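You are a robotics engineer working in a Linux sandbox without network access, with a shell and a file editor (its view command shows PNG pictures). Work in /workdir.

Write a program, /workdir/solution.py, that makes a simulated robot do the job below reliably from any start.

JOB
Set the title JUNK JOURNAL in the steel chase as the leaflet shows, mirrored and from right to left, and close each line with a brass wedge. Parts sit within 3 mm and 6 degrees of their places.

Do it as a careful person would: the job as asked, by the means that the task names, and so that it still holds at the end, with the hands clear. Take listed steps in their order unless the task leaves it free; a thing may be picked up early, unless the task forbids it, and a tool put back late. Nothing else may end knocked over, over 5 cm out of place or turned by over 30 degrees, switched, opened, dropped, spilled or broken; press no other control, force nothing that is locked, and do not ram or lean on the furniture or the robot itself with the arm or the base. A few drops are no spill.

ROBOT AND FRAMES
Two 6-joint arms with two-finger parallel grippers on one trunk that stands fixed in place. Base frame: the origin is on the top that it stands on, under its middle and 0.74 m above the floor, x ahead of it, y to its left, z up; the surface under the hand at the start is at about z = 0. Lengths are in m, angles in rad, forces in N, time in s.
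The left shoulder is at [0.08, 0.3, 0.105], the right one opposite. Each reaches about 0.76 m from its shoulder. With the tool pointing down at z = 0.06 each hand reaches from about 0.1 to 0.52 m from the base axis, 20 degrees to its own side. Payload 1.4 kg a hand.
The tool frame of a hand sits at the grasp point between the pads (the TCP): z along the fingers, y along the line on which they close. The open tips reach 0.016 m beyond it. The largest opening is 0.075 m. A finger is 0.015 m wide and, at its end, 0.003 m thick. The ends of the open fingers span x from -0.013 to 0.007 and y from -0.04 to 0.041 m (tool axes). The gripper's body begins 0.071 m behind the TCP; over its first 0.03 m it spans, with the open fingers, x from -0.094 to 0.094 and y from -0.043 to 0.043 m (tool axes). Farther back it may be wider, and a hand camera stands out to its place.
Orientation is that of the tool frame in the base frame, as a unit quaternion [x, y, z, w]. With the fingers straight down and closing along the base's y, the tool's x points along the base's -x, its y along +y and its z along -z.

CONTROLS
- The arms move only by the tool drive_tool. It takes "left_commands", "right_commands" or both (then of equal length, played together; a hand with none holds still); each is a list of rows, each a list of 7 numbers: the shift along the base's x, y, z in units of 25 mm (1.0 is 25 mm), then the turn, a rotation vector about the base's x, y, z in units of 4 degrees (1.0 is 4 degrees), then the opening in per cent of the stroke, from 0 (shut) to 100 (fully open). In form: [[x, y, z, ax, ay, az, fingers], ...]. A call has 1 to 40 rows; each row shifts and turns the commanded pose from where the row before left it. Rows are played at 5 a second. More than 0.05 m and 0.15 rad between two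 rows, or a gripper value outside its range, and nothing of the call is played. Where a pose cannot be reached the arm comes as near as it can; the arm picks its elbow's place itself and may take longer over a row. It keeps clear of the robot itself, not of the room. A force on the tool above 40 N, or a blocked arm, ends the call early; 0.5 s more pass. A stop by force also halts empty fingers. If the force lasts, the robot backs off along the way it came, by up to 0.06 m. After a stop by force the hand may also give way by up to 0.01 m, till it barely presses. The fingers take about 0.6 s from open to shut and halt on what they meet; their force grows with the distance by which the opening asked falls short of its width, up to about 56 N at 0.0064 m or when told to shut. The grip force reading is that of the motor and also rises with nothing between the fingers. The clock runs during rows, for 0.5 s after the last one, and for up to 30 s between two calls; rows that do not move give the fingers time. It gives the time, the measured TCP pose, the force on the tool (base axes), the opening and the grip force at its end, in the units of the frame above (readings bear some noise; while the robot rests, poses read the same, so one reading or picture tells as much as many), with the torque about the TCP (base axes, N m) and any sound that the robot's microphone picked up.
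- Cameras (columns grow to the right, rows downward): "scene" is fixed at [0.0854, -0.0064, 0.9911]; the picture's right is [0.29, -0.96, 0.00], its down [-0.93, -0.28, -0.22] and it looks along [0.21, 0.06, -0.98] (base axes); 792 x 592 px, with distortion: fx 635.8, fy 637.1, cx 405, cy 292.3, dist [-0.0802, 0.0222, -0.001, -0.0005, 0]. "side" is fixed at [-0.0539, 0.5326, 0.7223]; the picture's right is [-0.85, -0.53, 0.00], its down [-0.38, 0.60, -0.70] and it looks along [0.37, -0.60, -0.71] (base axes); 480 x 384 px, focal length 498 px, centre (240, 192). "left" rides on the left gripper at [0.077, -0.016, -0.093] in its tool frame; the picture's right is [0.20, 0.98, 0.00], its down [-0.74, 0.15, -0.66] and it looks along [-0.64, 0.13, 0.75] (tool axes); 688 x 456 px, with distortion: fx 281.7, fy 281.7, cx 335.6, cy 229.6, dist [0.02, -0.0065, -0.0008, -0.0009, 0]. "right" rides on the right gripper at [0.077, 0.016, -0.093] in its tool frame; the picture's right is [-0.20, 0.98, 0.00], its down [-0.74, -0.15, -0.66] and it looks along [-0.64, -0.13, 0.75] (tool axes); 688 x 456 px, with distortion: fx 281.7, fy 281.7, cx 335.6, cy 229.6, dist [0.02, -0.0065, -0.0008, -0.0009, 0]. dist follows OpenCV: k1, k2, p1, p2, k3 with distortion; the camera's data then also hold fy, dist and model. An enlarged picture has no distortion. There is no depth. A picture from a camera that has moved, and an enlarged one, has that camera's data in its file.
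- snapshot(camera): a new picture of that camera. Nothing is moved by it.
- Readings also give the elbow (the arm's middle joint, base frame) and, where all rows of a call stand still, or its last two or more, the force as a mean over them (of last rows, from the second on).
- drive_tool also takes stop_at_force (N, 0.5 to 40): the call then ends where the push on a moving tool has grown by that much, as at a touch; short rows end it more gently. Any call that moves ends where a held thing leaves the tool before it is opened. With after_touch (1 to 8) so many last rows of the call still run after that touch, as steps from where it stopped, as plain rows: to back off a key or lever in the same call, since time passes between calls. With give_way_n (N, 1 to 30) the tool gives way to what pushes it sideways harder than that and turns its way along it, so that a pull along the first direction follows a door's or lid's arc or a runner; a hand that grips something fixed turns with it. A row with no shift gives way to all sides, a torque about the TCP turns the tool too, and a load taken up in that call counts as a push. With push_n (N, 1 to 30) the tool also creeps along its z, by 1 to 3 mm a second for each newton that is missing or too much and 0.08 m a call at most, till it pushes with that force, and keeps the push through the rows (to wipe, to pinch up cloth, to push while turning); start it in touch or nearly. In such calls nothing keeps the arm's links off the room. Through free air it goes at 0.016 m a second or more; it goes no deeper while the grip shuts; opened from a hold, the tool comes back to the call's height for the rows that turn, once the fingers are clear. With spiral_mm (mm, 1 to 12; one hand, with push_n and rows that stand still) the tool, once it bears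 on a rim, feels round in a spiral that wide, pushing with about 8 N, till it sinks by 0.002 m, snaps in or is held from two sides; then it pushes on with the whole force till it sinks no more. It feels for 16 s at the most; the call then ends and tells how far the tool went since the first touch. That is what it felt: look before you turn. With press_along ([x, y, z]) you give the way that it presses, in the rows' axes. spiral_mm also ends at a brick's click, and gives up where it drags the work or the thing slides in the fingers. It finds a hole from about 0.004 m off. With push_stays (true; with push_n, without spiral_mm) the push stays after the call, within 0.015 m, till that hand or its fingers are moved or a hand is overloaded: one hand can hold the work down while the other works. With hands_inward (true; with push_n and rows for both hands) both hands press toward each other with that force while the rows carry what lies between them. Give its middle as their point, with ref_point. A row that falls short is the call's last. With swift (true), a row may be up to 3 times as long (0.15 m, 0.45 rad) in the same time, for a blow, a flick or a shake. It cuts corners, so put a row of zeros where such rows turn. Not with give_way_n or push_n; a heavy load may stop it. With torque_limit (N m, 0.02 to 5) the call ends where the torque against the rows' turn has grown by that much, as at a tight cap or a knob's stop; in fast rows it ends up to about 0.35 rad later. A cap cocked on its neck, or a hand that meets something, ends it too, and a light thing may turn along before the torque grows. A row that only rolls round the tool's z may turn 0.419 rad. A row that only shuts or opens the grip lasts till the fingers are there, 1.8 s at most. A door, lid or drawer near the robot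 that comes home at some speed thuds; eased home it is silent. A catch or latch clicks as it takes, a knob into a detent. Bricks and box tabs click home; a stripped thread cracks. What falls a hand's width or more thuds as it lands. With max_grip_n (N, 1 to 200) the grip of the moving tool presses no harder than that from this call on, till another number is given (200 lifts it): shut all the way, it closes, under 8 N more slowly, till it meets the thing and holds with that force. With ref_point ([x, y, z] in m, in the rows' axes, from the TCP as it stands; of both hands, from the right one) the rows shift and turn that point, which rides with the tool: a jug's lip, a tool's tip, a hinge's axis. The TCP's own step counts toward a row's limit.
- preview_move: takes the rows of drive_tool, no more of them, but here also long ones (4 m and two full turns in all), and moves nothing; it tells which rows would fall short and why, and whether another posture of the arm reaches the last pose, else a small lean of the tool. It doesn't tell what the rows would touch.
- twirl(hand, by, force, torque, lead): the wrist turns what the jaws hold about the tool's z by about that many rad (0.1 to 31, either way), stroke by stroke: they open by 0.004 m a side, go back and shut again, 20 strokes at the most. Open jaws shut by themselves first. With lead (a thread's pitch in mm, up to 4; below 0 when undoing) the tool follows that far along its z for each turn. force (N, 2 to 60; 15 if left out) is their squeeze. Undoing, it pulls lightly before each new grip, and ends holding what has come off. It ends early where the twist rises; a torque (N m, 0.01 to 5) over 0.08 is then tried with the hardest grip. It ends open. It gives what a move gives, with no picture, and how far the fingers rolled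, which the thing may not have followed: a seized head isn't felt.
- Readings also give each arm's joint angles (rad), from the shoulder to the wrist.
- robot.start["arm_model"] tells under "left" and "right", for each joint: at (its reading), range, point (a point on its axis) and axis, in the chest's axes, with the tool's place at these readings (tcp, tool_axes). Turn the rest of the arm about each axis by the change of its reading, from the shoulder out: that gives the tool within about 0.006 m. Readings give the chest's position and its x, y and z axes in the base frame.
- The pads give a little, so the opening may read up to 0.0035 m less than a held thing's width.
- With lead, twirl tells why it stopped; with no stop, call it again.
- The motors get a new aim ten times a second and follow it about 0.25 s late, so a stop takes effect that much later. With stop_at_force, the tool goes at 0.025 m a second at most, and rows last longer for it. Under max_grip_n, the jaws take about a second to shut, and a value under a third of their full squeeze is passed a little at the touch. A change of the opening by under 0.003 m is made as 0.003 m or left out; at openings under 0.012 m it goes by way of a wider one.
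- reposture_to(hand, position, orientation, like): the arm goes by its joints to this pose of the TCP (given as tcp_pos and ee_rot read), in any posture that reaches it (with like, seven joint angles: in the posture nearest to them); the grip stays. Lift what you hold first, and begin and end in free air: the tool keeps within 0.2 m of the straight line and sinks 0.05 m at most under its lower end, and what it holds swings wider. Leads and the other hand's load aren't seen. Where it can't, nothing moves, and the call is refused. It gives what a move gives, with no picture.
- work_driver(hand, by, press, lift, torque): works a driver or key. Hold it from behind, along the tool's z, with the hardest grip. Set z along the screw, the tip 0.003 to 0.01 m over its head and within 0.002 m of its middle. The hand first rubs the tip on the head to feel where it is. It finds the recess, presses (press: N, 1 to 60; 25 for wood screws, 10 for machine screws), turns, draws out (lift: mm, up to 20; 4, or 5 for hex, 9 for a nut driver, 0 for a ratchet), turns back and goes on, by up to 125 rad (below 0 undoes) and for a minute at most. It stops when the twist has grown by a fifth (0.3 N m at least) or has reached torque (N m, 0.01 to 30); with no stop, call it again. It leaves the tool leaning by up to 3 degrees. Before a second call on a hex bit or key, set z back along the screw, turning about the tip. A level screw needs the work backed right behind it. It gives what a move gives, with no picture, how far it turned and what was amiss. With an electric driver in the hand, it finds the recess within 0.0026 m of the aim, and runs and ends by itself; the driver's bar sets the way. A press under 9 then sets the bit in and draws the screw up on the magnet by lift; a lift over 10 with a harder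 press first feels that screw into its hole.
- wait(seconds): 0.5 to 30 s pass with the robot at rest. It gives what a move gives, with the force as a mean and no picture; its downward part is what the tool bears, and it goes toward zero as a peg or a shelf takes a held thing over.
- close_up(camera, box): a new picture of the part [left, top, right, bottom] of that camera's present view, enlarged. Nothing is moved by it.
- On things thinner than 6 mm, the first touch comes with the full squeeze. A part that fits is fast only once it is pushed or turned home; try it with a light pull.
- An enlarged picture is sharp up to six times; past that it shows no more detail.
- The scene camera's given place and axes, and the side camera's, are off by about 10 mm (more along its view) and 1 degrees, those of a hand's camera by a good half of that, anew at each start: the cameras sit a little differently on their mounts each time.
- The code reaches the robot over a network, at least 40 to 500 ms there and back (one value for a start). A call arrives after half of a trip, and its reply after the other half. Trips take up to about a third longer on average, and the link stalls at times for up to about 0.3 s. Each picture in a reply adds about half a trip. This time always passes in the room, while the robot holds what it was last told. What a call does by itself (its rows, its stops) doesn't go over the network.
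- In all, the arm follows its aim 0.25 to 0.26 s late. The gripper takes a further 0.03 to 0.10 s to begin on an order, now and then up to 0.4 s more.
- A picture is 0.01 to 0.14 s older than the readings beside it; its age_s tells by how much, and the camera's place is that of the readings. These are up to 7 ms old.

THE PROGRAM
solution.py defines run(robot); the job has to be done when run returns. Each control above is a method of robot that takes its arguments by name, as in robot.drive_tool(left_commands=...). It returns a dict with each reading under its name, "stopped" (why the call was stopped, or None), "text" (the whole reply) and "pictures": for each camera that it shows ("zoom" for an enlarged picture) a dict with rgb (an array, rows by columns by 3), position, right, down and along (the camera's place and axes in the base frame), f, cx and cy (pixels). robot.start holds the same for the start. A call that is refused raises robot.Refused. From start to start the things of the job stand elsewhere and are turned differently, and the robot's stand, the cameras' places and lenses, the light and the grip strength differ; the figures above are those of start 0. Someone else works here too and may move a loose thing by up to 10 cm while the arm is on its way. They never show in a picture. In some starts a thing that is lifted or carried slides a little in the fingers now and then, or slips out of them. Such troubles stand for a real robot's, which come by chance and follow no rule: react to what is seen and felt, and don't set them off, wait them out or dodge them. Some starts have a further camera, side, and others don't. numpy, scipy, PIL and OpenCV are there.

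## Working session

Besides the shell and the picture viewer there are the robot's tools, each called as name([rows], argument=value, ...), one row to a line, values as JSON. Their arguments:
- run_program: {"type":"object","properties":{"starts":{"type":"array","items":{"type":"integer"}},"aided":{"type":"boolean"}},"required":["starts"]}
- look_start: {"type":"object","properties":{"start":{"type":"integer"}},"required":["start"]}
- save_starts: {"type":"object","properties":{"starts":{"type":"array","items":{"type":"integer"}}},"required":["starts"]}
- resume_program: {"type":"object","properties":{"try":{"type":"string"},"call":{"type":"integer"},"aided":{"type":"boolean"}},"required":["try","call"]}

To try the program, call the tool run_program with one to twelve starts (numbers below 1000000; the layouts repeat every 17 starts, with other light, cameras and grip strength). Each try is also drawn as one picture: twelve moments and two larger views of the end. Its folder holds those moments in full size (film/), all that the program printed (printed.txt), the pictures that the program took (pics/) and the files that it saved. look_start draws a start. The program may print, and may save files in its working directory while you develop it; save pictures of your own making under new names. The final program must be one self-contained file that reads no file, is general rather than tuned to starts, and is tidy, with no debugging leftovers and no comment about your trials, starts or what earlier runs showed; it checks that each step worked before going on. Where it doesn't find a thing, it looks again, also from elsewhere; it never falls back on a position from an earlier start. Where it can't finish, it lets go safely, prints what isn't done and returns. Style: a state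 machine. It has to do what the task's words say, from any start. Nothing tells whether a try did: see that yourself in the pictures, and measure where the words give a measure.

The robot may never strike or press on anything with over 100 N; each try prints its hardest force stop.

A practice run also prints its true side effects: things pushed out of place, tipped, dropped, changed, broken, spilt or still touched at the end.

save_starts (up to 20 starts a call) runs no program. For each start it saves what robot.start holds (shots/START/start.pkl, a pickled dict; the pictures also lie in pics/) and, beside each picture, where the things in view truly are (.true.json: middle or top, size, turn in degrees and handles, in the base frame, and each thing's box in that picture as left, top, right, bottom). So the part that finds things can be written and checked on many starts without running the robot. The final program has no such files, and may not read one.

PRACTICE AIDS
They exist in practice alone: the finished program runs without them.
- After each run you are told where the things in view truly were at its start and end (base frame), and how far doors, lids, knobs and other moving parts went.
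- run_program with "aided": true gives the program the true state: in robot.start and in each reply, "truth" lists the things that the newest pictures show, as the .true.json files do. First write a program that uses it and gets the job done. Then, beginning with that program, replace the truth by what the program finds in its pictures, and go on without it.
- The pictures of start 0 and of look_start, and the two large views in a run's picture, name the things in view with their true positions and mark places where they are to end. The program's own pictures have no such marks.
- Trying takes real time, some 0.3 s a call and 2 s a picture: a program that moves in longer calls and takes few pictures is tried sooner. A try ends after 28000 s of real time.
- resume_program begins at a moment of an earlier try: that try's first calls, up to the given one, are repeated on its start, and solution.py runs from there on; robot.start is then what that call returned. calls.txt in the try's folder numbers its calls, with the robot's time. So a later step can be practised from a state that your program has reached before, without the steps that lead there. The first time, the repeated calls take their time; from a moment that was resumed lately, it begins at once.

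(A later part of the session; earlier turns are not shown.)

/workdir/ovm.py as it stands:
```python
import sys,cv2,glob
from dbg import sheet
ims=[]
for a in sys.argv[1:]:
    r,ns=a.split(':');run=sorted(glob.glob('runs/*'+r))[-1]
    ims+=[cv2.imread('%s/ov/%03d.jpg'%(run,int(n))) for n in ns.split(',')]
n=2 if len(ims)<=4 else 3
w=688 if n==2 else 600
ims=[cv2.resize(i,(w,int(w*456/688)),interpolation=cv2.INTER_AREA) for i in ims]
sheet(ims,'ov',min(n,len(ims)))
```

run_program(starts=[133,154,152,156,158,159,160,161], aided=true)

```text
start 133: the program ran to its end; ended at 1144 s after 728 calls; force stops 0; side effects: none; picture: runs/032_start133/film.png
truly, at the start (base frame, m): type chase middle [0.38, -0.331, 0.008], turned -87.0 degrees; letter j block middle [0.239, -0.5, 0.012], turned 6.0 degrees; letter u block middle [0.488, -0.342, 0.012], turned -178.0 degrees; letter n block middle [0.346, -0.557, 0.012], turned 82.0 degrees; letter k block middle [0.215, -0.158, 0.012], turned -174.0 degrees; brass wedge middle [0.277, -0.54, 0.011], turned -29.0 degrees; letter j block middle [0.496, -0.237, 0.012], turned 137.0 degrees; letter o block middle [0.46, -0.126, 0.012], turned -3.0 degrees; letter u block middle [0.106, -0.12, 0.012], turned -124.0 degrees; letter r block middle [0.245, -0.232, 0.012], turned 81.0 degrees; letter n block middle [0.155, -0.481, 0.012], turned -80.0 degrees; letter a block middle [0.262, -0.356, 0.012], turned 68.0 degrees; letter l block middle [0.196, -0.057, 0.012], turned -157.0 degrees; brass wedge middle [0.22, -0.439, 0.011], turned -179.0 degrees; ticket rack middle [0.377, 0.23, 0.023], turned -90.0 degrees; keeper bar middle [0.48, 0.23, 0.011], turned -88.0 degrees
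truly, at the end (base frame, m): type chase middle [0.38, -0.331, 0.008], turned -87.0 degrees; letter j block middle [0.353, -0.403, 0.019], turned -87.0 degrees; letter u block middle [0.352, -0.362, 0.019], turned -87.0 degrees; letter n block middle [0.41, -0.33, 0.019], turned -87.0 degrees; letter k block middle [0.409, -0.308, 0.019], turned -87.0 degrees; brass wedge middle [0.346, -0.262, 0.018], turned 94.0 degrees; letter j block middle [0.412, -0.368, 0.019], turned -87.0 degrees; letter o block middle [0.353, -0.383, 0.019], turned -87.0 degrees; letter u block middle [0.411, -0.35, 0.019], turned -87.0 degrees; letter r block middle [0.351, -0.343, 0.019], turned -87.0 degrees; letter n block middle [0.349, -0.323, 0.019], turned 93.0 degrees; letter a block middle [0.348, -0.3, 0.019], turned -87.0 degrees; letter l block middle [0.347, -0.279, 0.019], turned -87.0 degrees; brass wedge middle [0.408, -0.291, 0.018], turned -87.0 degrees; orange ticket pack middle [0.257, 0.341, 0.007], turned -83.0 degrees; marbled section middle [0.05, -0.824, 0.013], turned -89.0 degrees
test drop over K
line_up: test drop
test drop over O
line_up: test drop
test drop low L
lower: test drop
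approach: L isn't where it was seen
approach: L isn't where it was seen
approach: L isn't where it was seen
approach: L isn't where it was seen
approach: L isn't where it was seen
test drop over W
line_up: test drop
Both lines are set and wedged.
robot time 1144 cpu 122 pics 298 calls 728

start 154: the program ran to its end; ended at 1244 s after 732 calls; force stops 0; side effects: none; picture: runs/032_start154/film.png
truly, at the start (base frame, m): type chase middle [0.401, 0.037, 0.008], turned 172.0 degrees; letter j block middle [0.183, 0.096, 0.012], turned -50.0 degrees; letter u block middle [0.22, 0.244, 0.012], turned 68.0 degrees; letter n block middle [0.19, -0.157, 0.012], turned -13.0 degrees; letter k block middle [0.437, 0.269, 0.012], turned 79.0 degrees; brass wedge middle [0.376, -0.217, 0.011], turned 25.0 degrees; letter j block middle [0.294, 0.174, 0.012], turned -176.0 degrees; letter o block middle [0.308, -0.159, 0.012], turned 127.0 degrees; letter u block middle [0.429, 0.176, 0.012], turned 74.0 degrees; letter r block middle [0.297, 0.267, 0.012], turned 66.0 degrees; letter n block middle [0.476, 0.166, 0.012], turned -163.0 degrees; letter a block middle [0.399, -0.147, 0.012], turned -18.0 degrees; letter l block middle [0.187, 0.012, 0.012], turned 114.0 degrees; brass wedge middle [0.286, -0.269, 0.011], turned 64.0 degrees; purple ticket pack middle [0.257, 0.395, 0.007], turned -87.0 degrees; green ticket pack middle [0.257, 0.469, 0.007], turned -94.0 degrees
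truly, at the end (base frame, m): type chase middle [0.401, 0.037, 0.008], turned 172.0 degrees; letter j block middle [0.335, 0.076, 0.019], turned 172.0 degrees; letter u block middle [0.376, 0.071, 0.019], turned 172.0 degrees; letter n block middle [0.397, 0.007, 0.019], turned -8.0 degrees; letter k block middle [0.418, 0.005, 0.019], turned 172.0 degrees; brass wedge middle [0.435, 0.002, 0.018], turned -8.0 degrees; letter j block middle [0.358, 0.013, 0.019], turned 172.0 degrees; letter o block middle [0.355, 0.074, 0.019], turned 172.0 degrees; letter u block middle [0.376, 0.01, 0.019], turned 172.0 degrees; letter r block middle [0.395, 0.068, 0.019], turned 172.0 degrees; letter n block middle [0.415, 0.066, 0.019], turned 172.0 degrees; letter a block middle [0.438, 0.062, 0.019], turned 172.0 degrees; letter l block middle [0.458, 0.06, 0.019], turned 172.0 degrees; brass wedge middle [0.475, 0.058, 0.018], turned -8.0 degrees; music section middle [0.05, -0.562, 0.013], turned -89.0 degrees; page rest middle [0.12, -0.562, 0.006], turned -90.0 degrees
lower: the part doesn't enter the slot
test drop over K
line_up: test drop
test drop lift A
carry: test drop
test drop lift W
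carry: test drop
lower: the part doesn't enter the slot
Both lines are set and wedged.
robot time 1244 cpu 123 pics 281 calls 732

start 152: the program ran to its end; ended at 2047 s after 1189 calls; force stops 0; side effects: none; picture: runs/032_start152/film.png
truly, at the start (base frame, m): type chase middle [0.394, -0.02, 0.008], turned -96.0 degrees; letter j block middle [0.389, -0.263, 0.012], turned 162.0 degrees; letter u block middle [0.233, 0.096, 0.012], turned -98.0 degrees; letter n block middle [0.35, -0.229, 0.012], turned 1.0 degrees; letter k block middle [0.247, 0.003, 0.012], turned 161.0 degrees; brass wedge middle [0.291, -0.138, 0.011], turned 36.0 degrees; letter j block middle [0.347, 0.148, 0.012], turned -47.0 degrees; letter o block middle [0.266, -0.073, 0.012], turned -161.0 degrees; letter u block middle [0.49, 0.206, 0.012], turned 60.0 degrees; letter r block middle [0.355, 0.284, 0.012], turned 17.0 degrees; letter n block middle [0.307, -0.291, 0.012], turned -158.0 degrees; letter a block middle [0.504, -0.069, 0.012], turned 52.0 degrees; letter l block middle [0.222, 0.055, 0.012], turned -77.0 degrees; brass wedge middle [0.247, -0.205, 0.011], turned 12.0 degrees; purple ticket pack middle [0.257, 0.345, 0.007], turned -87.0 degrees; green ticket pack middle [0.257, 0.419, 0.007], turned -94.0 degrees
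truly, at the end (base frame, m): type chase middle [0.394, -0.02, 0.008], turned -96.0 degrees; letter j block middle [0.419, -0.062, 0.019], turned -96.0 degrees; letter u block middle [0.421, -0.044, 0.019], turned -96.0 degrees; letter n block middle [0.365, -0.007, 0.019], turned 84.0 degrees; letter k block middle [0.426, -0.003, 0.019], turned -96.0 degrees; brass wedge middle [0.428, 0.015, 0.018], turned 83.0 degrees; letter j block middle [0.356, -0.087, 0.019], turned -96.0 degrees; letter o block middle [0.358, -0.067, 0.019], turned -96.0 degrees; letter u block middle [0.361, -0.046, 0.019], turned -96.0 degrees; letter r block middle [0.363, -0.027, 0.019], turned -96.0 degrees; letter n block middle [0.424, -0.024, 0.019], turned -96.0 degrees; letter a block middle [0.367, 0.017, 0.019], turned -96.0 degrees; letter l block middle [0.37, 0.037, 0.019], turned -96.0 degrees; brass wedge middle [0.371, 0.054, 0.018], turned -97.0 degrees; marbled section middle [0.05, -0.524, 0.013], turned -89.0 degrees; music section middle [0.05, -0.612, 0.013], turned -89.0 degrees
test drop over J
line_up: test drop
test drop over U
line_up: test drop
approach: U isn't where it was seen
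test drop over O
line_up: test drop
inspect: a part doesn't sit in its place
test drop mid W
carry: test drop
approach: W isn't where it was seen
Both lines are set and wedged.
robot time 2047 cpu 321 pics 563 calls 1189

start 156: the program ran to its end; ended at 1638 s after 976 calls; force stops 0; side effects: none; picture: runs/032_start156/film.png
truly, at the start (base frame, m): type chase middle [0.353, -0.095, 0.008], turned -91.0 degrees; letter j block middle [0.34, 0.071, 0.012], turned 49.0 degrees; letter u block middle [0.368, -0.25, 0.012], turned 128.0 degrees; letter n block middle [0.39, -0.305, 0.012], turned 42.0 degrees; letter k block middle [0.477, -0.084, 0.012], turned 111.0 degrees; brass wedge middle [0.266, -0.387, 0.011], turned 153.0 degrees; letter j block middle [0.556, 0.072, 0.012], turned 72.0 degrees; letter o block middle [0.475, -0.333, 0.012], turned 75.0 degrees; letter u block middle [0.295, 0.146, 0.012], turned -121.0 degrees; letter r block middle [0.177, -0.065, 0.012], turned -33.0 degrees; letter n block middle [0.476, -0.269, 0.012], turned -178.0 degrees; letter a block middle [0.488, -0.13, 0.012], turned -14.0 degrees; letter l block middle [0.178, -0.117, 0.012], turned 89.0 degrees; brass wedge middle [0.238, -0.164, 0.011], turned -53.0 degrees; ticket rack middle [0.377, 0.43, 0.023], turned -90.0 degrees; green ticket pack middle [0.257, 0.319, 0.007], turned -94.0 degrees
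truly, at the end (base frame, m): type chase middle [0.353, -0.095, 0.008], turned -91.0 degrees; letter j block middle [0.382, -0.135, 0.019], turned -91.0 degrees; letter u block middle [0.383, -0.117, 0.019], turned -91.0 degrees; letter n block middle [0.384, -0.096, 0.019], turned 89.0 degrees; letter k block middle [0.384, -0.075, 0.019], turned -91.0 degrees; brass wedge middle [0.325, -0.023, 0.018], turned -92.0 degrees; letter j block middle [0.321, -0.165, 0.019], turned -91.0 degrees; letter o block middle [0.322, -0.145, 0.019], turned 89.0 degrees; letter u block middle [0.323, -0.124, 0.019], turned -91.0 degrees; letter r block middle [0.323, -0.105, 0.019], turned -91.0 degrees; letter n block middle [0.324, -0.085, 0.019], turned -91.0 degrees; letter a block middle [0.324, -0.061, 0.019], turned -91.0 degrees; letter l block middle [0.325, -0.041, 0.019], turned -91.0 degrees; brass wedge middle [0.384, -0.055, 0.018], turned -92.0 degrees; marbled section middle [0.05, -0.624, 0.013], turned -89.0 degrees; moth section middle [0.19, -0.624, 0.013], turned -91.0 degrees
test drop over U
line_up: test drop
choose: no U is in reach
test drop over N
line_up: test drop
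test drop over W
line_up: test drop
lower: the part doesn't enter the slot
test drop low A
lower: test drop
Both lines are set and wedged.
robot time 1638 cpu 198 pics 427 calls 976

start 158: the program ran to its end; ended at 2083 s after 1046 calls; force stops 0; side effects: none; picture: runs/032_start158/film.png
truly, at the start (base frame, m): type chase middle [0.368, -0.001, 0.008], turned -88.0 degrees; letter j block middle [0.104, -0.047, 0.012], turned 118.0 degrees; letter u block middle [0.316, 0.158, 0.012], turned -113.0 degrees; letter n block middle [0.484, -0.028, 0.012], turned -96.0 degrees; letter k block middle [0.276, 0.217, 0.012], turned -41.0 degrees; brass wedge middle [0.252, -0.173, 0.011], turned 99.0 degrees; letter j block middle [0.256, 0.036, 0.012], turned -44.0 degrees; letter o block middle [0.502, 0.092, 0.012], turned -102.0 degrees; letter u block middle [0.443, 0.242, 0.012], turned -61.0 degrees; letter r block middle [0.268, 0.115, 0.012], turned 71.0 degrees; letter n block middle [0.412, -0.201, 0.012], turned -48.0 degrees; letter a block middle [0.502, -0.122, 0.012], turned 73.0 degrees; letter l block middle [0.251, -0.072, 0.012], turned 0.0 degrees; brass wedge middle [0.35, -0.174, 0.011], turned 45.0 degrees; purple ticket pack middle [0.257, 0.395, 0.007], turned -87.0 degrees; green ticket pack middle [0.257, 0.469, 0.007], turned -94.0 degrees
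truly, at the end (base frame, m): type chase middle [0.368, -0.001, 0.008], turned -88.0 degrees; letter j block middle [0.34, -0.073, 0.019], turned -88.0 degrees; letter u block middle [0.398, -0.022, 0.019], turned -88.0 degrees; letter n block middle [0.337, 0.007, 0.019], turned -88.0 degrees; letter k block middle [0.397, 0.022, 0.019], turned -88.0 degrees; brass wedge middle [0.396, 0.04, 0.018], turned 91.0 degrees; letter j block middle [0.399, -0.04, 0.019], turned -88.0 degrees; letter o block middle [0.339, -0.053, 0.019], turned 92.0 degrees; letter u block middle [0.339, -0.032, 0.019], turned -88.0 degrees; letter r block middle [0.338, -0.013, 0.019], turned -88.0 degrees; letter n block middle [0.398, -0.001, 0.019], turned 92.0 degrees; letter a block middle [0.337, 0.03, 0.019], turned -88.0 degrees; letter l block middle [0.336, 0.052, 0.019], turned -90.0 degrees; brass wedge middle [0.335, 0.069, 0.018], turned -89.0 degrees; music section middle [0.05, -0.562, 0.013], turned -89.0 degrees; page rest middle [0.12, -0.562, 0.006], turned -90.0 degrees
test drop mid K
carry: test drop
approach: K isn't where it was seen
test drop over A
line_up: test drop
test drop over W
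line_up: test drop
Both lines are set and wedged.
robot time 2083 cpu 241 pics 440 calls 1046

start 159: the program ran to its end; ended at 1775 s after 983 calls; force stops 0; side effects: none; picture: runs/032_start159/film.png
truly, at the start (base frame, m): type chase middle [0.45, -0.019, 0.008], turned 89.0 degrees; letter j block middle [0.279, -0.032, 0.012], turned -129.0 degrees; letter u block middle [0.359, 0.162, 0.012], turned 40.0 degrees; letter n block middle [0.466, -0.2, 0.012], turned -5.0 degrees; letter k block middle [0.292, 0.166, 0.012], turned -24.0 degrees; brass wedge middle [0.252, -0.17, 0.011], turned 158.0 degrees; letter j block middle [0.418, 0.263, 0.012], turned 169.0 degrees; letter o block middle [0.322, -0.022, 0.012], turned -180.0 degrees; letter u block middle [0.27, 0.259, 0.012], turned 122.0 degrees; letter r block middle [0.417, 0.172, 0.012], turned -109.0 degrees; letter n block middle [0.341, 0.031, 0.012], turned -124.0 degrees; letter a block middle [0.366, -0.209, 0.012], turned -7.0 degrees; letter l block middle [0.188, -0.151, 0.012], turned -19.0 degrees; brass wedge middle [0.302, -0.074, 0.011], turned 115.0 degrees; purple ticket pack middle [0.257, 0.345, 0.007], turned -87.0 degrees; green ticket pack middle [0.257, 0.419, 0.007], turned -94.0 degrees
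truly, at the end (base frame, m): type chase middle [0.45, -0.019, 0.008], turned 89.0 degrees; letter j block middle [0.482, 0.051, 0.019], turned 89.0 degrees; letter u block middle [0.481, 0.01, 0.019], turned 89.0 degrees; letter n block middle [0.42, -0.018, 0.019], turned 89.0 degrees; letter k block middle [0.42, -0.041, 0.019], turned 89.0 degrees; brass wedge middle [0.48, -0.091, 0.018], turned -91.0 degrees; letter j block middle [0.421, 0.02, 0.019], turned 89.0 degrees; letter o block middle [0.481, 0.032, 0.019], turned 89.0 degrees; letter u block middle [0.421, 0.003, 0.019], turned 89.0 degrees; letter r block middle [0.481, -0.009, 0.019], turned 89.0 degrees; letter n block middle [0.481, -0.029, 0.019], turned -91.0 degrees; letter a block middle [0.48, -0.052, 0.019], turned 89.0 degrees; letter l block middle [0.479, -0.073, 0.019], turned 89.0 degrees; brass wedge middle [0.42, -0.059, 0.018], turned 89.0 degrees; marbled section middle [0.05, -0.524, 0.013], turned -89.0 degrees; music section middle [0.05, -0.612, 0.013], turned -89.0 degrees
test drop low U
lower: test drop
inspect: a part doesn't sit in its place
test drop lift N
carry: test drop
test drop low N
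lower: test drop
choose: no N is in reach
carry: stopped in row 9 (right hand): the held thing left the tool; the commanded pose is now the measured one
Both lines are set and wedged.
robot time 1775 cpu 212 pics 447 calls 983

start 160: the program ran to its end; ended at 1952 s after 1038 calls; force stops 0; side effects: none; picture: runs/032_start160/film.png
truly, at the start (base frame, m): type chase middle [0.378, -0.246, 0.008], turned -89.0 degrees; letter j block middle [0.358, -0.45, 0.012], turned 164.0 degrees; letter u block middle [0.309, -0.028, 0.012], turned 159.0 degrees; letter n block middle [0.257, -0.239, 0.012], turned -143.0 degrees; letter k block middle [0.506, -0.125, 0.012], turned -65.0 degrees; brass wedge middle [0.249, -0.539, 0.011], turned 101.0 degrees; letter j block middle [0.494, -0.252, 0.012], turned -46.0 degrees; letter o block middle [0.484, -0.196, 0.012], turned 67.0 degrees; letter u block middle [0.278, -0.163, 0.012], turned 28.0 degrees; letter r block middle [0.374, 0.014, 0.012], turned -105.0 degrees; letter n block middle [0.303, -0.398, 0.012], turned -77.0 degrees; letter a block middle [0.145, -0.375, 0.012], turned -107.0 degrees; letter l block middle [0.474, 0.005, 0.012], turned -160.0 degrees; brass wedge middle [0.24, -0.401, 0.011], turned 2.0 degrees; ticket rack middle [0.377, 0.33, 0.023], turned -90.0 degrees; keeper bar middle [0.48, 0.33, 0.011], turned -88.0 degrees
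truly, at the end (base frame, m): type chase middle [0.378, -0.246, 0.008], turned -89.0 degrees; letter j block middle [0.408, -0.285, 0.019], turned -89.0 degrees; letter u block middle [0.408, -0.267, 0.019], turned -89.0 degrees; letter n block middle [0.348, -0.237, 0.019], turned -89.0 degrees; letter k block middle [0.407, -0.224, 0.019], turned -89.0 degrees; brass wedge middle [0.346, -0.175, 0.018], turned -89.0 degrees; letter j block middle [0.349, -0.317, 0.019], turned -89.0 degrees; letter o block middle [0.348, -0.298, 0.019], turned 91.0 degrees; letter u block middle [0.348, -0.276, 0.019], turned -89.0 degrees; letter r block middle [0.348, -0.257, 0.019], turned -89.0 degrees; letter n block middle [0.407, -0.246, 0.019], turned 91.0 degrees; letter a block middle [0.347, -0.214, 0.019], turned -89.0 degrees; letter l block middle [0.347, -0.193, 0.019], turned -89.0 degrees; brass wedge middle [0.407, -0.207, 0.018], turned 92.0 degrees; marbled section middle [0.05, -0.724, 0.013], turned -89.0 degrees; orange ticket pack middle [0.257, 0.441, 0.007], turned -83.0 degrees
approach: U isn't where it was seen
test drop mid K
carry: test drop
test drop over W
line_up: test drop
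test drop over J
line_up: test drop
test drop over U
line_up: test drop
Both lines are set and wedged.
robot time 1951 cpu 238 pics 408 calls 1038

start 161: the program ran to its end; ended at 1216 s after 766 calls; force stops 0; side effects: none; picture: runs/032_start161/film.png
truly, at the start (base frame, m): type chase middle [0.332, -0.027, 0.008], turned -89.0 degrees; letter j block middle [0.342, -0.201, 0.012], turned 11.0 degrees; letter u block middle [0.394, 0.233, 0.012], turned 81.0 degrees; letter n block middle [0.408, -0.198, 0.012], turned -74.0 degrees; letter k block middle [0.194, 0.147, 0.012], turned -113.0 degrees; brass wedge middle [0.098, -0.022, 0.011], turned -179.0 degrees; letter j block middle [0.429, 0.018, 0.012], turned -18.0 degrees; letter o block middle [0.427, -0.266, 0.012], turned -15.0 degrees; letter u block middle [0.229, -0.113, 0.012], turned -17.0 degrees; letter r block middle [0.433, 0.116, 0.012], turned -10.0 degrees; letter n block middle [0.302, 0.133, 0.012], turned -36.0 degrees; letter a block middle [0.159, -0.122, 0.012], turned 102.0 degrees; letter l block middle [0.194, 0.09, 0.012], turned 5.0 degrees; brass wedge middle [0.227, -0.2, 0.011], turned -166.0 degrees; green ticket pack middle [0.207, 0.469, 0.007], turned -94.0 degrees; keeper bar middle [0.43, 0.58, 0.011], turned -88.0 degrees
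truly, at the end (base frame, m): type chase middle [0.332, -0.027, 0.008], turned -89.0 degrees; letter j block middle [0.304, -0.099, 0.019], turned -89.0 degrees; letter u block middle [0.303, -0.058, 0.019], turned -89.0 degrees; letter n block middle [0.363, -0.027, 0.019], turned -88.0 degrees; letter k block middle [0.361, -0.006, 0.019], turned -88.0 degrees; brass wedge middle [0.301, 0.043, 0.018], turned -87.0 degrees; letter j block middle [0.364, -0.066, 0.019], turned -89.0 degrees; letter o block middle [0.304, -0.079, 0.019], turned 91.0 degrees; letter u block middle [0.363, -0.048, 0.019], turned -89.0 degrees; letter r block middle [0.303, -0.039, 0.019], turned -89.0 degrees; letter n block middle [0.302, -0.019, 0.019], turned -89.0 degrees; letter a block middle [0.301, 0.005, 0.019], turned -89.0 degrees; letter l block middle [0.301, 0.026, 0.019], turned -88.0 degrees; brass wedge middle [0.361, 0.012, 0.018], turned -89.0 degrees; page rest middle [0.07, -0.562, 0.006], turned -90.0 degrees; music section middle [0.0, -0.562, 0.013], turned -89.0 degrees
test drop over N
line_up: test drop
test drop low J
lower: test drop
test drop low A
lower: test drop
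test drop mid W
carry: test drop
Both lines are set and wedged.
robot time 1216 cpu 154 pics 312 calls 766
```

```bash
cd /workdir && grep -n "DROP low L" -A110 runs/032_start133/log.txt | cut -c1-210
```

```text
676: 752.9 DROP low L [ 346. -275.   20.]
677- 754.9    grip 39.4 force 0.1
678- 756.5    grip 0.0 force 35.5
679- 756.5 PRINT lower: test drop
680- 756.5 == recover 11 right cpu 76 call 477
681- 758.0    grip 0.0 force 35.0
682- 758.0 == inspect 11 right cpu 76 call 478
683- 759.6    move err [-1.5 -1.  -1.3 -0.6  0.   0.2] F [ 0.1  1.1 -0.9]
684- 765.0    grip 74.2 force 0.1
685- 765.0    pic 189 inspect C 0.94/0.64 call 484
686- 765.0 chase True [ 381.6 -332.2   -1.1    0.3   -0.   -87. ] ekf [ 380.5 -333.7  -86.9] off [  4.    1.8  -7.8  11.5   9.4 -71.9]
687- 765.0    seat J [ 0.2 -0.8 -0.5] 0.91/0.71
688- 765.0    seat U [ 0.4 -1.2 -0.8] 0.80/0.76
689- 765.0    seat N [ 0.7 -1.3 -0.1] 0.81/0.78
690- 765.0    seat K [ 1.  -1.1  0.1] 0.84/0.77
691- 765.0    seat W [ 1.3 -1.1  0.2] 0.91/0.84
692- 765.0    seat J [ 0.7 -0.6  0.3] 0.90/0.73
693- 765.0    seat O [ 0.8 -0.7  0.3] 0.85/0.76
694- 765.0    seat U [ 0.9 -0.2  0.1] 0.82/0.77
695- 765.0    seat R [ 1.  -0.7 -0.4] 0.82/0.77
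696- 765.0    seat N [ 1.  -0.7 -0. ] 0.83/0.80
697- 765.0    seat A [ 0.7 -0.6 -0.4] 0.86/0.88
698- 765.0    seat L [-2.1  8.1  0.4] 0.62/1.00
699- 770.6    pic 190 inspect C 0.95/0.61 J 0.91/0.71 U 0.82/0.77 call 485
700- 770.6    pic 191 inspect C 0.99/0.56 call 488
701- 770.6 chase True [ 379.3 -334.1   -1.1   -0.3    0.3  -87.2] ekf [ 380.4 -333.7  -86.9] off [  4.4   0.8  -7.9  11.2   9.4 -72.1]
702- 770.6    seat J [ 0.8 -0.3 -0.5] 0.85/0.88
703- 770.6    seat U [ 1.  -0.7  0.3] 0.88/0.76
704- 770.6    seat N [ 1.2 -0.8 -0.2] 0.86/0.78
705- 770.6    seat K [ 1.5 -0.7 -0.1] 0.78/0.77
706- 770.6    seat W [ 1.8 -0.6  0.7] 0.97/0.63
707- 770.6    seat J None 0.48/0.32
708- 770.6    seat O [ 0.8 -0.2  0.4] 0.70/0.72
709- 770.6    seat U [ 1.1  0.2 -0.4] 0.84/0.79
710- 770.6    seat R [ 1.3 -0.4  0.1] 0.81/0.86
711- 770.6    seat N [ 1.4 -0.3 -0.3] 0.78/0.87
712- 770.6    seat A [ 1.1 -0.4 -0.2] 0.84/0.87
713- 770.6    seat L None 0.52/0.73
714- 777.2    pic 192 inspect C 0.95/0.56 J 0.85/0.88 U 0.88/0.76 call 489
715- 777.2    pic 193 inspect C 0.95/0.51 call 492
716- 777.2 chase True [ 380.1 -334.1   -0.7   -0.5    0.3  -87. ] ekf [ 380.6 -333.7  -86.9] off [  4.4  -0.1  -7.8  10.8   9.  -72.5]
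717- 777.2    seat J [ 0.3 -0.2 -0.1] 0.90/0.75
718- 777.2    seat U [ 0.6 -0.5 -0.5] 0.73/0.76
719- 777.2    seat N [ 0.8 -0.7 -0.2] 0.83/0.78
720- 777.2    seat K [ 1.1 -0.4 -0.2] 0.82/0.78
721- 777.2    seat W [ 1.1 -0.3 -0.5] 0.92/0.90
722- 777.2    seat J [ 0.3 -0.3  0.9] 0.98/0.53
723- 777.2    seat O [ 0.4 -0.4  0.1] 0.94/0.78
724- 777.2    seat U [ 0.8  0.  -0. ] 0.89/0.78
725- 777.2    seat R [ 0.9 -0.4  0.1] 0.89/0.77
726- 777.2    seat N [ 0.9 -0.4 -0.2] 0.89/0.80
727- 777.2    seat A [ 0.6 -0.4 -0.1] 0.83/1.00
728- 777.2    seat L [-1.8  4.8  2.9] 0.71/0.51
729- 781.5    pic 194 inspect C 0.94/0.53 J 0.98/0.53 U 0.89/0.78 call 493
730- 781.5    pic 195 inspect C 0.95/0.63 call 496
731- 781.5 chase True [ 380.6 -334.    -0.     0.1   -0.3  -87.1] ekf [ 380.5 -333.7  -87. ] off [  4.5   0.2  -7.9  11.1   8.8 -72.6]
732- 781.5    seat J [ 0.3  0.2 -0.3] 0.75/0.83
733- 781.5    seat U [ 0.6 -0.2  0.1] 0.82/0.86
734- 781.5    seat N [ 0.8 -0.3 -0.2] 0.85/0.87
735- 781.5    seat K [ 1.1 -0.1 -0.2] 0.86/0.87
736- 781.5    seat W [ 1.4 -0.3  0.7] 0.78/1.00
737- 781.5    seat J [0.3 0.2 0.9] 0.86/0.73
738- 781.5    seat O [0.5 0.3 0.9] 0.83/0.76
739- 781.5    seat U [ 0.7  0.7 -0.2] 0.80/0.76
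740- 781.5    seat R [0.7 0.1 0.9] 0.78/0.77
741- 781.5    seat N [ 1.   0.2 -0.3] 0.81/0.80
742- 781.5    seat A [ 0.6  0.2 -0.3] 0.81/0.89
743- 781.5    seat L [-2.1  3.4  0.4] 0.61/0.88
744- 781.5    pic 196 inspect C 0.90/0.62 J 0.86/0.73 U 0.82/0.86 call 497
745- 781.5 INSPECTED J[ 0.3 -0.2 -0.4] U[ 0.6 -0.6 -0.2] N[ 0.8 -0.8 -0.2] K[ 1.1 -0.5 -0.2] W[ 1.4 -0.5  0.4] J[ 0.3 -0.3  0.9] O[ 0.6 -0.3  0.4] U[ 0.8  0.1 -0.1] R[ 0.9 -0.4  0.1] N[ 1.  -0.4 -0.2] A[ 0.6 -0
746- 781.5 == choose 11 right cpu 79 call 497
747- 781.5 PLAN L right cost 0.1 final from [ 352.  -277.6    8.    -0.    -0.   -86.5] hold [  -1.9    0.   -27.1  -15.7   -0.  -179.3] open 41
748- 781.5 == approach 11 right cpu 79 call 499
749- 796.4    settle err [-1.2 -0.  -1.3 -0.3 -0.   0.3] F [-0.5  0.6  0.1]
750- 796.4    pic 197 approach C 0.92/0.38 call 504
751- 796.4 chase True [ 380.1 -332.1   -0.4    0.5    0.2  -87.1] ekf [ 380.4 -333.6  -87. ] off [  4.5   0.2  -7.8  11.2   9.6 -72.6]
752- 796.4 PRINT approach: L isn't where it was seen
753- 796.4    pic 198 approach C 0.89/0.27 L 0.41/0.83 call 505
754- 796.4 == survey 11 right cpu 79 call 505
755- 804.7    pic 199 survey C 0.59/0.75 call 508
756- 804.7    pic 200 survey  call 509
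757- 804.7    pic 201 survey W 0.37/1.00 call 510
758- 804.7    pic 202 survey W 0.47/1.00 L 0.32/1.00 call 511
759- 804.7    pic 203 survey C 0.98/0.75 call 512
760- 804.7    pic 204 survey  call 513
761- 804.7 LOOSE W0(284,-538,0|149) missing {'L': 1} leads [[355.0, -269.0], [260.0, -431.0], [268.0, 161.0]]
762- 804.7 == choose 11 right cpu 81 call 513
763- 804.7 == examine 11 right cpu 81 call 513
764- 814.8    grip 75.1 force 0.0
765- 814.8    pic 205 examine C 0.97/0.51 call 517
766- 814.8 chase True [ 381.4 -331.7   -0.5    0.1    0.1  -86.8] ekf [ 380.6 -333.4  -87. ] off [  4.1   0.3  -8.2  11.2   9.8 -72.4]
767- 814.8    pic 206 examine  call 518
768- 814.8    pic 207 examine W 0.88/0.71 L 0.78/0.73 call 519
769- 814.8 LOOSE W0(284,-538,0|149) L0(353,-275,12|-85) missing {} leads [[420.0, -334.0], [200.0, -334.0], [420.0, -114.0]]
770- 814.8 == choose 11 right cpu 82 call 519
771- 814.8 PLAN L right cost 0.1 final from [ 352.8 -276.7   12.6   -0.9    1.6  -85.4] hold [   1.6    0.   -26.6   15.7    0.  -179.3] open 41
772- 814.8 == approach 11 right cpu 82 call 521
773- 828.7    settle err [ 0.2 -0.3 -0.  -0.2  0.1 -0.2] F [-1.1 -0.5  0.6]
774- 828.7    pic 208 approach C 0.99/0.38 call 525
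775- 828.7 chase True [ 379.8 -334.2   -0.3   -0.3    0.4  -86.9] ekf [ 380.6 -333.5  -87. ] off [  4.3   0.2  -8.5  10.6  10.  -72.2]
776- 828.7 PRINT approach: L isn't where it was seen
777- 828.7    pic 209 approach L 0.55/0.86 call 526
778- 828.7 == survey 11 right cpu 82 call 526
779- 837.0    pic 210 survey C 0.58/0.76 call 529
780- 837.0    pic 211 survey  call 530
781- 837.0    pic 212 survey W 0.45/1.00 J 0.33/1.00 call 531
782- 837.0    pic 213 survey W 0.34/1.00 J 0.20/1.00 call 532
783- 837.0    pic 214 survey W 0.46/1.00 L 0.35/1.00 call 533
784- 837.0    pic 215 survey W 0.40/1.00 call 534
785- 837.0    pic 216 survey W 0.22/1.00 call 535
786- 837.0    pic 217 survey C 0.99/0.83 call 536
```

```bash
cd /workdir && for s in 152 156 158 159 160; do echo == $s; grep -E "PRINT|DROP|== fish|INSPECTED" runs/032_start$s/log.txt | cut -c1-150; done
```

```text
== 152
  88.5 DROP over J [406. -52.  50.]
  92.8 PRINT line_up: test drop
  94.4 INSPECTED 
 283.6 DROP over U [409. -31.  50.]
 288.0 PRINT line_up: test drop
 314.7 INSPECTED J[ 0.6 -0.8  0.1]
 327.6 PRINT approach: U isn't where it was seen
 504.2 == fish 1 right cpu 137 call 371
 578.0 INSPECTED J[ 0.7 -0.7  0.2]
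 912.6 INSPECTED J[ 0.8 -0.5 -0.2] U[ 1.1 -0.3  0.2] N[ 1.3 -0.3 -0.2] K[ 1.5 -0.3 -0.3] W[ 1.7 -0.3 -1. ]
1021.5 INSPECTED J[ 0.7 -0.5 -0.1] U[ 0.9 -0.3  0.3] N[ 1.2 -0.3 -0.2] K[ 1.4 -0.3 -0.3] W[ 1.6  0.1 -0.8] J[-1.1  0.3  0.1]
1047.0 DROP over O [351. -63.  51.]
1051.5 PRINT line_up: test drop
1078.8 INSPECTED J[ 0.7 -0.6 -0.1] U[ 1.  -0.3  0.3] N[ 1.2 -0.3 -0. ] K[ 1.4 -0.3 -0.3] W[ 1.6  0.1 -0.6] J[-1.1  0.2  0. ]
1138.4 PRINT inspect: a part doesn't sit in its place
1519.8 DROP mid W [ 318. -116.   84.]
1523.2 PRINT carry: test drop
1553.5 INSPECTED J[ 0.5 -0.6 -0. ] U[ 0.8 -0.4  0.2] N[ 1.1 -0.4  0. ] K[ 1.3 -0.4 -0.3] W[ 1.6  0.1 -0.7] J[ 0.4  0.1 -0.7] O[ 0.7 -0.1 -0.3] U[0.9 0
1835.8 PRINT approach: W isn't where it was seen
2037.3 INSPECTED J[ 0.5 -0.6 -0.1] U[ 0.7 -0.4  0.2] N[ 1.  -0.4 -0. ] K[ 1.3 -0.4 -0.2] W[ 1.5  0.1 -0.5] J[ 0.2  0.  -0.2] O[ 0.5 -0.1  0.1] U[0.6 0
2047.2 PRINT Both lines are set and wedged.
== 156
 202.6 DROP over U [ 392. -112.   48.]
 206.9 PRINT line_up: test drop
 231.3 INSPECTED J[ 0.8 -0.2 -0.5]
 265.8 PRINT choose: no U is in reach
 304.4 == fish 1 right cpu 57 call 191
 378.5 INSPECTED J[ 0.8 -0.2 -0.5]
 491.5 DROP over N [395. -90.  50.]
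 496.1 PRINT line_up: test drop
 520.5 INSPECTED J[ 0.9 -0.1  0.1] U[ 1.  -0.2  0.5]
 725.7 DROP over W [394. -47.  50.]
 730.1 PRINT line_up: test drop
 754.8 INSPECTED J[ 0.8 -0.1  0.1] U[ 1.  -0.1 -0. ] N[ 1.4  0.  -0. ] K[ 1.6 -0.2  0.2]
1286.4 PRINT lower: the part doesn't enter the slot
1387.6 DROP low A [334. -53.  21.]
1391.6 PRINT lower: test drop
1419.3 INSPECTED J[ 0.7 -0.1 -0.2] U[ 0.9 -0.1  0.2] N[ 1.2  0.1 -0.1] K[ 1.5 -0.1  0.1] W[-0.4 -0.2 -0.4] J[ 0.8 -0.2 -0.4] O[ 0.9 -0.2  0.1] U[ 1.2 
1630.3 INSPECTED J[ 0.7 -0.1 -0.2] U[ 0.9 -0.1 -0.3] N[ 1.2  0.1 -0.2] K[ 1.4 -0.1  0.1] W[-0.5 -0.2 -0.6] J[ 0.8 -0.2 -0.3] O[ 0.9 -0.2  0. ] U[ 1.1 
1637.5 PRINT Both lines are set and wedged.
== 158
 323.7 DROP mid K [394.  61.  60.]
 327.5 PRINT carry: test drop
 367.2 INSPECTED J[ 0.8 -0.9 -0.3] U[ 1.1 -0.9 -0.1] N[ 1.2 -0.3 -0.2]
 569.9 PRINT approach: K isn't where it was seen
1300.6 DROP over A [337.  26.  52.]
1306.1 PRINT line_up: test drop
1337.9 INSPECTED J[ 0.6 -1.  -0.3] U[ 0.8 -1.  -0.4] N[ 1.  -0.4 -0.2] K[ 0.  -0.7 -0.2] W[-0.1 -1.  -1.2] J[ 0.7 -0.6 -0.1] O[ 1.  -0.6 -0.2] U[ 1.1 
1542.9 DROP over W [339.  60.  47.]
1548.2 PRINT line_up: test drop
1580.6 INSPECTED J[ 0.5 -1.  -0.3] U[ 0.8 -1.  -0.3] N[ 0.9 -0.4 -0.3] K[-0.  -0.7 -0.2] W[-0.1 -1.  -0.8] J[ 0.7 -0.6  0. ] O[ 0.9 -0.6 -0.7] U[ 1.  
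2072.1 INSPECTED J[ 0.4 -1.  -0.3] U[ 0.6 -1.  -0.2] N[ 0.8 -0.4 -0.3] K[-0.1 -0.7 -0.1] W[ 0.1 -1.   0. ] J[ 0.4 -0.6  0.2] O[ 0.7 -0.6 -0.7] U[ 0.9 
2083.2 PRINT Both lines are set and wedged.
== 159
 189.6 DROP low U [422. -14.  19.]
 193.7 PRINT lower: test drop
 265.4 PRINT inspect: a part doesn't sit in its place
 356.2 INSPECTED J[ 0.3 -0.   0.5] U[ 0.5 -0.   0.3]
 387.7 DROP lift N [346.  26.  55.]
 391.3 PRINT carry: test drop
 420.1 INSPECTED J[ 0.3 -0.   0.4] U[ 0.5 -0.   0.2]
 732.5 INSPECTED J[0.4 0.  0.1] U[0.6 0.1 0.1] N[ 0.8  0.6 -0.4] K[ 0.   0.2 -0.4] W[-0.6  0.5  0.1]
1081.8 DROP low N [479. -45.  19.]
1086.2 PRINT lower: test drop
1116.9 INSPECTED J[0.4 0.1 0.2] U[0.6 0.1 0.3] N[ 0.7  0.6 -0.5] K[-0.   0.2 -0.4] W[-0.7  0.1  0.3] J[0.7 0.8 1.5] O[ 0.6  0.3 -0.7] U[0.9 0.5 0. ] R
1164.8 PRINT choose: no N is in reach
1217.1 == fish 9 right cpu 137 call 672
1284.8 INSPECTED J[0.4 0.1 0.2] U[0.6 0.2 0.2] N[ 0.7  0.6 -0.5] K[-0.   0.2 -0.4] W[-0.7  0.1  0.2] J[0.7 0.8 1.4] O[ 0.6  0.3 -1.1] U[ 0.9  0.5 -0.1
1475.1 INSPECTED J[0.4 0.1 0.1] U[0.6 0.2 0.2] N[ 0.7  0.6 -0.5] K[-0.1  0.2 -0.4] W[-0.8 -0.3  0. ] J[0.7 0.7 1.2] O[ 0.7  0.2 -1.3] U[ 0.9  0.4 -0. 
1571.5 PRINT carry: stopped in row 9 (right hand): the held thing left the tool; the commanded pose is now the measured one
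1599.0 INSPECTED J[0.4 0.1 0.1] U[ 0.6 -0.   0.2] N[ 0.7  0.5 -0.4] K[-0.1  0.1 -0.4] W[-0.8 -0.3  0.1] J[0.7 0.7 1.1] O[ 0.7  0.2 -1.3] U[ 0.9  0.4 -
1765.4 INSPECTED J[ 0.4 -0.   0.3] U[ 0.7  0.1 -0.2] N[ 0.9  0.6 -0.5] K[ 0.1  0.1 -0.4] W[-0.5 -0.3  0.2] J[0.7 0.7 1.2] O[ 0.8  0.2 -0.8] U[1.  0.4 
1775.3 PRINT Both lines are set and wedged.
== 160
 573.3 PRINT approach: U isn't where it was seen
1255.3 DROP mid K [ 397. -172.   45.]
1258.8 PRINT carry: test drop
1284.6 INSPECTED J[ 0.6 -0.2  0.1] U[ 0.8 -0.  -0.6] N[ 0.9 -0.4 -0.1]
1423.0 DROP over W [ 407. -204.   48.]
1427.8 PRINT line_up: test drop
1452.8 INSPECTED J[ 0.4 -0.3  0.2] U[ 0.6 -0.3 -0.3] N[ 0.7 -0.7  0.2] K[ 0.6 -0.6  0.3] W[ 0.8 -0.3  0.9]
1475.5 DROP over J [ 348. -312.   46.]
1480.2 PRINT line_up: test drop
1504.8 INSPECTED J[ 0.3 -0.3  0.2] U[ 0.5 -0.3 -0.4] N[ 0.7 -0.7  0.3] K[ 0.6 -0.6  0.3] W[ 0.8 -0.4  0.9]
1603.7 DROP over U [ 347. -271.   48.]
1608.7 PRINT line_up: test drop
1633.4 INSPECTED J[ 0.3 -0.4  0.2] U[ 0.5 -0.4 -0.4] N[ 0.7 -0.7  0.2] K[ 0.5 -0.7  0.3] W[ 0.8 -0.4  0.9] J[ 0.5  0.1 -0.2] O[ 0.6 -0.3  0.2]
1943.4 INSPECTED J[ 0.4 -0.4  0. ] U[ 0.6 -0.5 -0.3] N[ 0.8 -0.8  0.2] K[ 0.6 -0.7  0.3] W[ 0.8 -0.4  0.9] J[ 0.6  0.5 -0.7] O[ 0.8 -0.4  0.2] U[ 1.  
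1951.3 PRINT Both lines are set and wedged.
```

```bash
cd /workdir && sed -n 787,960p runs/032_start133/log.txt | grep -vE "seat |pic .* survey" | cut -c1-220; python ovm.py start133:198,207,209,191
```

```text
 837.0 LOOSE W0(284,-538,0|149) missing {'L': 1} leads [[356.0, -269.0], [228.0, 159.0], [296.0, -534.0]]
 837.0 == choose 11 right cpu 86 call 537
 837.0 == examine 11 right cpu 86 call 537
 849.9    grip 75.1 force 0.0
 849.9    pic 219 examine C 0.96/0.51 call 541
 849.9 chase True [ 381.5 -332.8   -0.3   -0.    -0.2  -86.9] ekf [ 380.8 -333.4  -87. ] off [  4.    0.4  -8.9  10.9   9.9 -72.1]
 849.9    pic 220 examine  call 542
 849.9    pic 221 examine L 0.79/0.74 W 0.75/1.00 call 543
 849.9 LOOSE W0(284,-538,0|149) L0(354,-276,12|-85) missing {} leads [[420.0, -334.0], [200.0, -334.0], [420.0, -114.0]]
 849.9 == choose 11 right cpu 87 call 543
 849.9 PLAN L right cost 0.1 final from [ 353.  -276.8   12.8   -1.1    1.5  -85.6] hold [  5.7   0.  -27.1   0.  -10.    0. ] open 41
 849.9 == approach 11 right cpu 87 call 545
 857.7    settle err [-1.   0.5  0.6  0.4 -0.1 -0. ] F [-0.8  0.2 -0.5]
 857.7    pic 222 approach C 0.93/0.60 call 549
 857.7 chase True [ 380.4 -334.     0.3   -0.1   -0.3  -86.7] ekf [ 380.7 -333.5  -87. ] off [  3.9   0.6  -9.1  10.9   9.5 -71.8]
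 857.7 PRINT approach: L isn't where it was seen
 857.7    pic 223 approach L 0.53/0.91 call 550
 857.7 == survey 11 right cpu 88 call 550
 863.0 LOOSE W0(284,-538,0|149) missing {'L': 1} leads [[356.0, -268.0], [228.0, 162.0], [501.0, -463.0]]
 863.0 == choose 11 right cpu 92 call 561
 863.0 == examine 11 right cpu 92 call 561
 876.4    grip 75.1 force 0.0
 876.4    pic 233 examine C 0.97/0.50 call 565
 876.4 chase True [ 381.6 -332.1   -0.4    0.1   -0.   -86.9] ekf [ 380.8 -333.3  -87. ] off [  3.6   0.7  -9.4  11.    9.6 -71.7]
 876.4    pic 234 examine  call 566
 876.4    pic 235 examine L 0.81/0.74 W 0.73/1.00 call 567
 876.4 LOOSE W0(284,-538,0|149) L0(354,-276,12|-85) missing {} leads [[420.0, -333.0], [200.0, -333.0], [420.0, -113.0]]
 876.4 == choose 11 right cpu 93 call 567
 876.4 PLAN L right cost 0.4 final from [ 353.1 -276.8   12.6   -1.     1.3  -85.5] hold [  5.8   0.  -27.4   0.  -20.    0. ] open 41
 876.4 == approach 11 right cpu 93 call 569
 884.4    settle err [ 1.4  0.6 -0.9 -0.1 -0.1 -0.1] F [ 0.1 -0.3 -0.7]
 884.4    pic 236 approach C 0.96/0.60 call 573
 884.4 chase True [ 380.3 -333.8    0.3    0.1   -0.1  -86.8] ekf [ 380.7 -333.4  -86.9] off [  3.6   1.   -9.5  10.8   9.6 -71.5]
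 884.4 PRINT approach: L isn't where it was seen
 884.4    pic 237 approach L 0.52/0.90 call 574
 884.4 == survey 11 right cpu 94 call 574
 890.0 LOOSE W0(284,-538,0|149) missing {'L': 1} leads [[356.0, -268.0], [296.0, -533.0], [258.0, -431.0]]
 890.0 == choose 11 right cpu 98 call 585
 890.0 == examine 11 right cpu 98 call 585
 903.3    grip 75.1 force 0.1
 903.3    pic 247 examine C 0.96/0.51 call 589
 903.3 chase True [ 382.  -332.4   -0.1    0.    -0.1  -86.9] ekf [ 380.9 -333.3  -87. ] off [  3.3   1.1  -9.7  11.    9.7 -71.4]
 903.3    pic 248 examine  call 590
 903.3    pic 249 examine L 0.77/0.74 W 0.56/0.77 call 591
 903.3 LOOSE W0(284,-538,0|149) L0(354,-276,12|-85) missing {} leads [[420.0, -333.0], [200.0, -333.0], [420.0, -113.0]]
 903.3 == choose 11 right cpu 99 call 591
 903.3 PLAN L right cost 0.4 final from [ 353.1 -276.7   12.3   -0.9    1.6  -85.5] hold [   4.     0.   -27.1   31.3    0.  -177.3] open 41
 903.3 == approach 11 right cpu 99 call 593
 917.1    settle err [-0.9 -1.7  0.4 -0.   0.2 -0.1] F [-1.  -0.3 -0.5]
 917.1    pic 250 approach C 1.00/0.42 call 597
 917.1 chase True [ 379.9 -333.9   -0.1   -0.2    0.6  -86.8] ekf [ 380.9 -333.5  -87. ] off [  3.6   1.2 -10.1  10.3  10.2 -71.2]
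 917.1 PRINT approach: L isn't where it was seen
 917.1    pic 251 approach C 0.87/0.28 L 0.48/0.92 call 598
 917.1 == survey 11 right cpu 99 call 598
 925.5 LOOSE W0(284,-538,0|149) missing {'L': 1} leads [[356.0, -268.0], [296.0, -528.0], [258.0, -428.0]]
 925.5 == choose 11 right cpu 103 call 608
 925.5 == examine 11 right cpu 103 call 608
 937.8    grip 75.1 force 0.1
 937.8    pic 260 examine C 0.96/0.51 call 612
 937.8 chase True [ 382.1 -332.4   -0.1    0.    -0.1  -86.9] ekf [ 381.1 -333.3  -87. ] off [  3.3   1.4 -10.3  10.4  10.3 -71.2]
 937.8    pic 261 examine  call 613
 937.8    pic 262 examine L 0.90/1.16 W 0.78/0.84 call 614
 937.8 LOOSE W0(284,-538,0|149) L0(351,-276,8|-86) missing {} leads [[420.0, -333.0], [200.0, -333.0], [258.0, -428.0]]
 937.8 == choose 11 right cpu 108 call 614
 937.8 PLAN L right cost 3.8 detour to [ 250.  -268.3    0.     0.     0.   120. ] from [ 349.9 -277.1    8.2   -0.     0.1  -87. ] hold [  -2.7    0.   -27.4  -31.3   -0.  -177.3] open 58
 937.8 == fish 11 right cpu 108 call 616
 957.3    settle err [ 0.9  1.2  0.1 -0.1  0.1  0. ] F [ 0.6 -0.4 -0.2]
 957.3    pic 263 fish C 0.98/0.34 call 621
 957.3 chase True [ 380.9 -332.4    0.4    0.2   -0.1  -87.2] ekf [ 381.  -333.2  -87. ] off [  3.2   1.7 -10.2  10.4  10.5 -71.4]
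 958.9    move err [-1.4 -0.1  0.9 -0.1 -0.2  0.3] F [0.3 0.3 1.2]
 964.4    settle err [-0.4  0.7  0.9  0.  -0.2 -0.2] F [ 0.5 -0.1 -0.3]
 966.2    grip 24.4 force 51.9
 966.2 == set_down 11 right cpu 109 call 624
 968.0    move err [-2.  -0.  -0.5  0.   0.   0. ] F [ 0.1  0.4 -2. ]
 979.6    settle err [-1.6 -0.4 -0.1  0.4 -0.1  0.1] F [ 0.   0.4 -0.5]
 981.6    move err [ 0.2 -0.2  0.8  0.3  0.   0.1] F [0.2 0.3 0.3]
 985.7    settle err [-0.7 -0.1  5.4 -0.1 -0.2 -0.4] F [0.  1.  4.8]
 987.3    grip 33.3 force 0.2
 989.4    move err [ 0.5  0.   0.8 -0.4 -0.2  0.1] F [-1.   0.2  0.4]
 989.4 == inspect 11 right cpu 109 call 633
 991.0    move err [ 2.4  0.2  0.1 -0.5 -0.1  0.3] F [ 0.   0.3 -1. ]
 996.4    grip 75.1 force 0.2
 996.4    pic 264 inspect C 1.00/0.63 call 639
 996.4 chase True [ 381.1 -334.3   -0.4    0.    -0.2  -87.2] ekf [ 381.  -333.3  -87. ] off [  3.6   1.6 -10.1  10.6  10.3 -71.6]
1000.9    pic 265 inspect C 0.95/0.62 J 0.88/0.73 U 0.84/0.86 call 640
1000.9    pic 266 inspect C 0.98/0.52 call 643
1000.9 chase True [ 380.8 -333.1   -0.8   -0.6    0.1  -86.8] ekf [ 381.1 -333.2  -87. ] off [  3.1   1.  -10.2  10.5   9.9 -71.9]
1007.6    pic 267 inspect C 0.98/0.52 J 0.95/0.64 U 0.89/0.84 call 644
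1007.6    pic 268 inspect C 0.97/0.56 call 647
1007.6 chase True [ 380.6 -333.9   -0.1   -0.1    0.1  -87.2] ekf [ 381.1 -333.2  -87. ] off [  3.4   0.9 -10.3  10.3   9.8 -72. ]
1013.6    pic 269 inspect C 0.97/0.55 J 0.96/0.23 U 0.87/0.79 call 648
1013.6    pic 270 inspect C 0.98/0.48 call 651
1013.6 chase True [ 382.6 -331.6    0.2    0.6   -0.2  -86.9] ekf [ 381.1 -333.1  -87. ] off [  3.2   1.   -9.9  11.    9.7 -72. ]
1013.6    pic 271 inspect C 0.97/0.61 J 0.94/0.69 U 0.81/0.77 call 652
1013.6 INSPECTED J[ 0.3 -0.3 -0.2] U[ 0.6 -0.6 -0. ] N[ 0.8 -0.7 -0.1] K[ 1.1 -0.5 -0.1] W[ 1.3 -0.6  0.5] J[ 0.4 -0.3  0.7] O[ 0.7 -0.2  0.3] U[ 0.9  0.1 -0.1] R[ 1.  -0.3 -0. ] N[ 1.  -0.3 -0.2] A[ 0.7 -0.3 -0.3]
1013.6 == survey 11 right cpu 112 call 652
```

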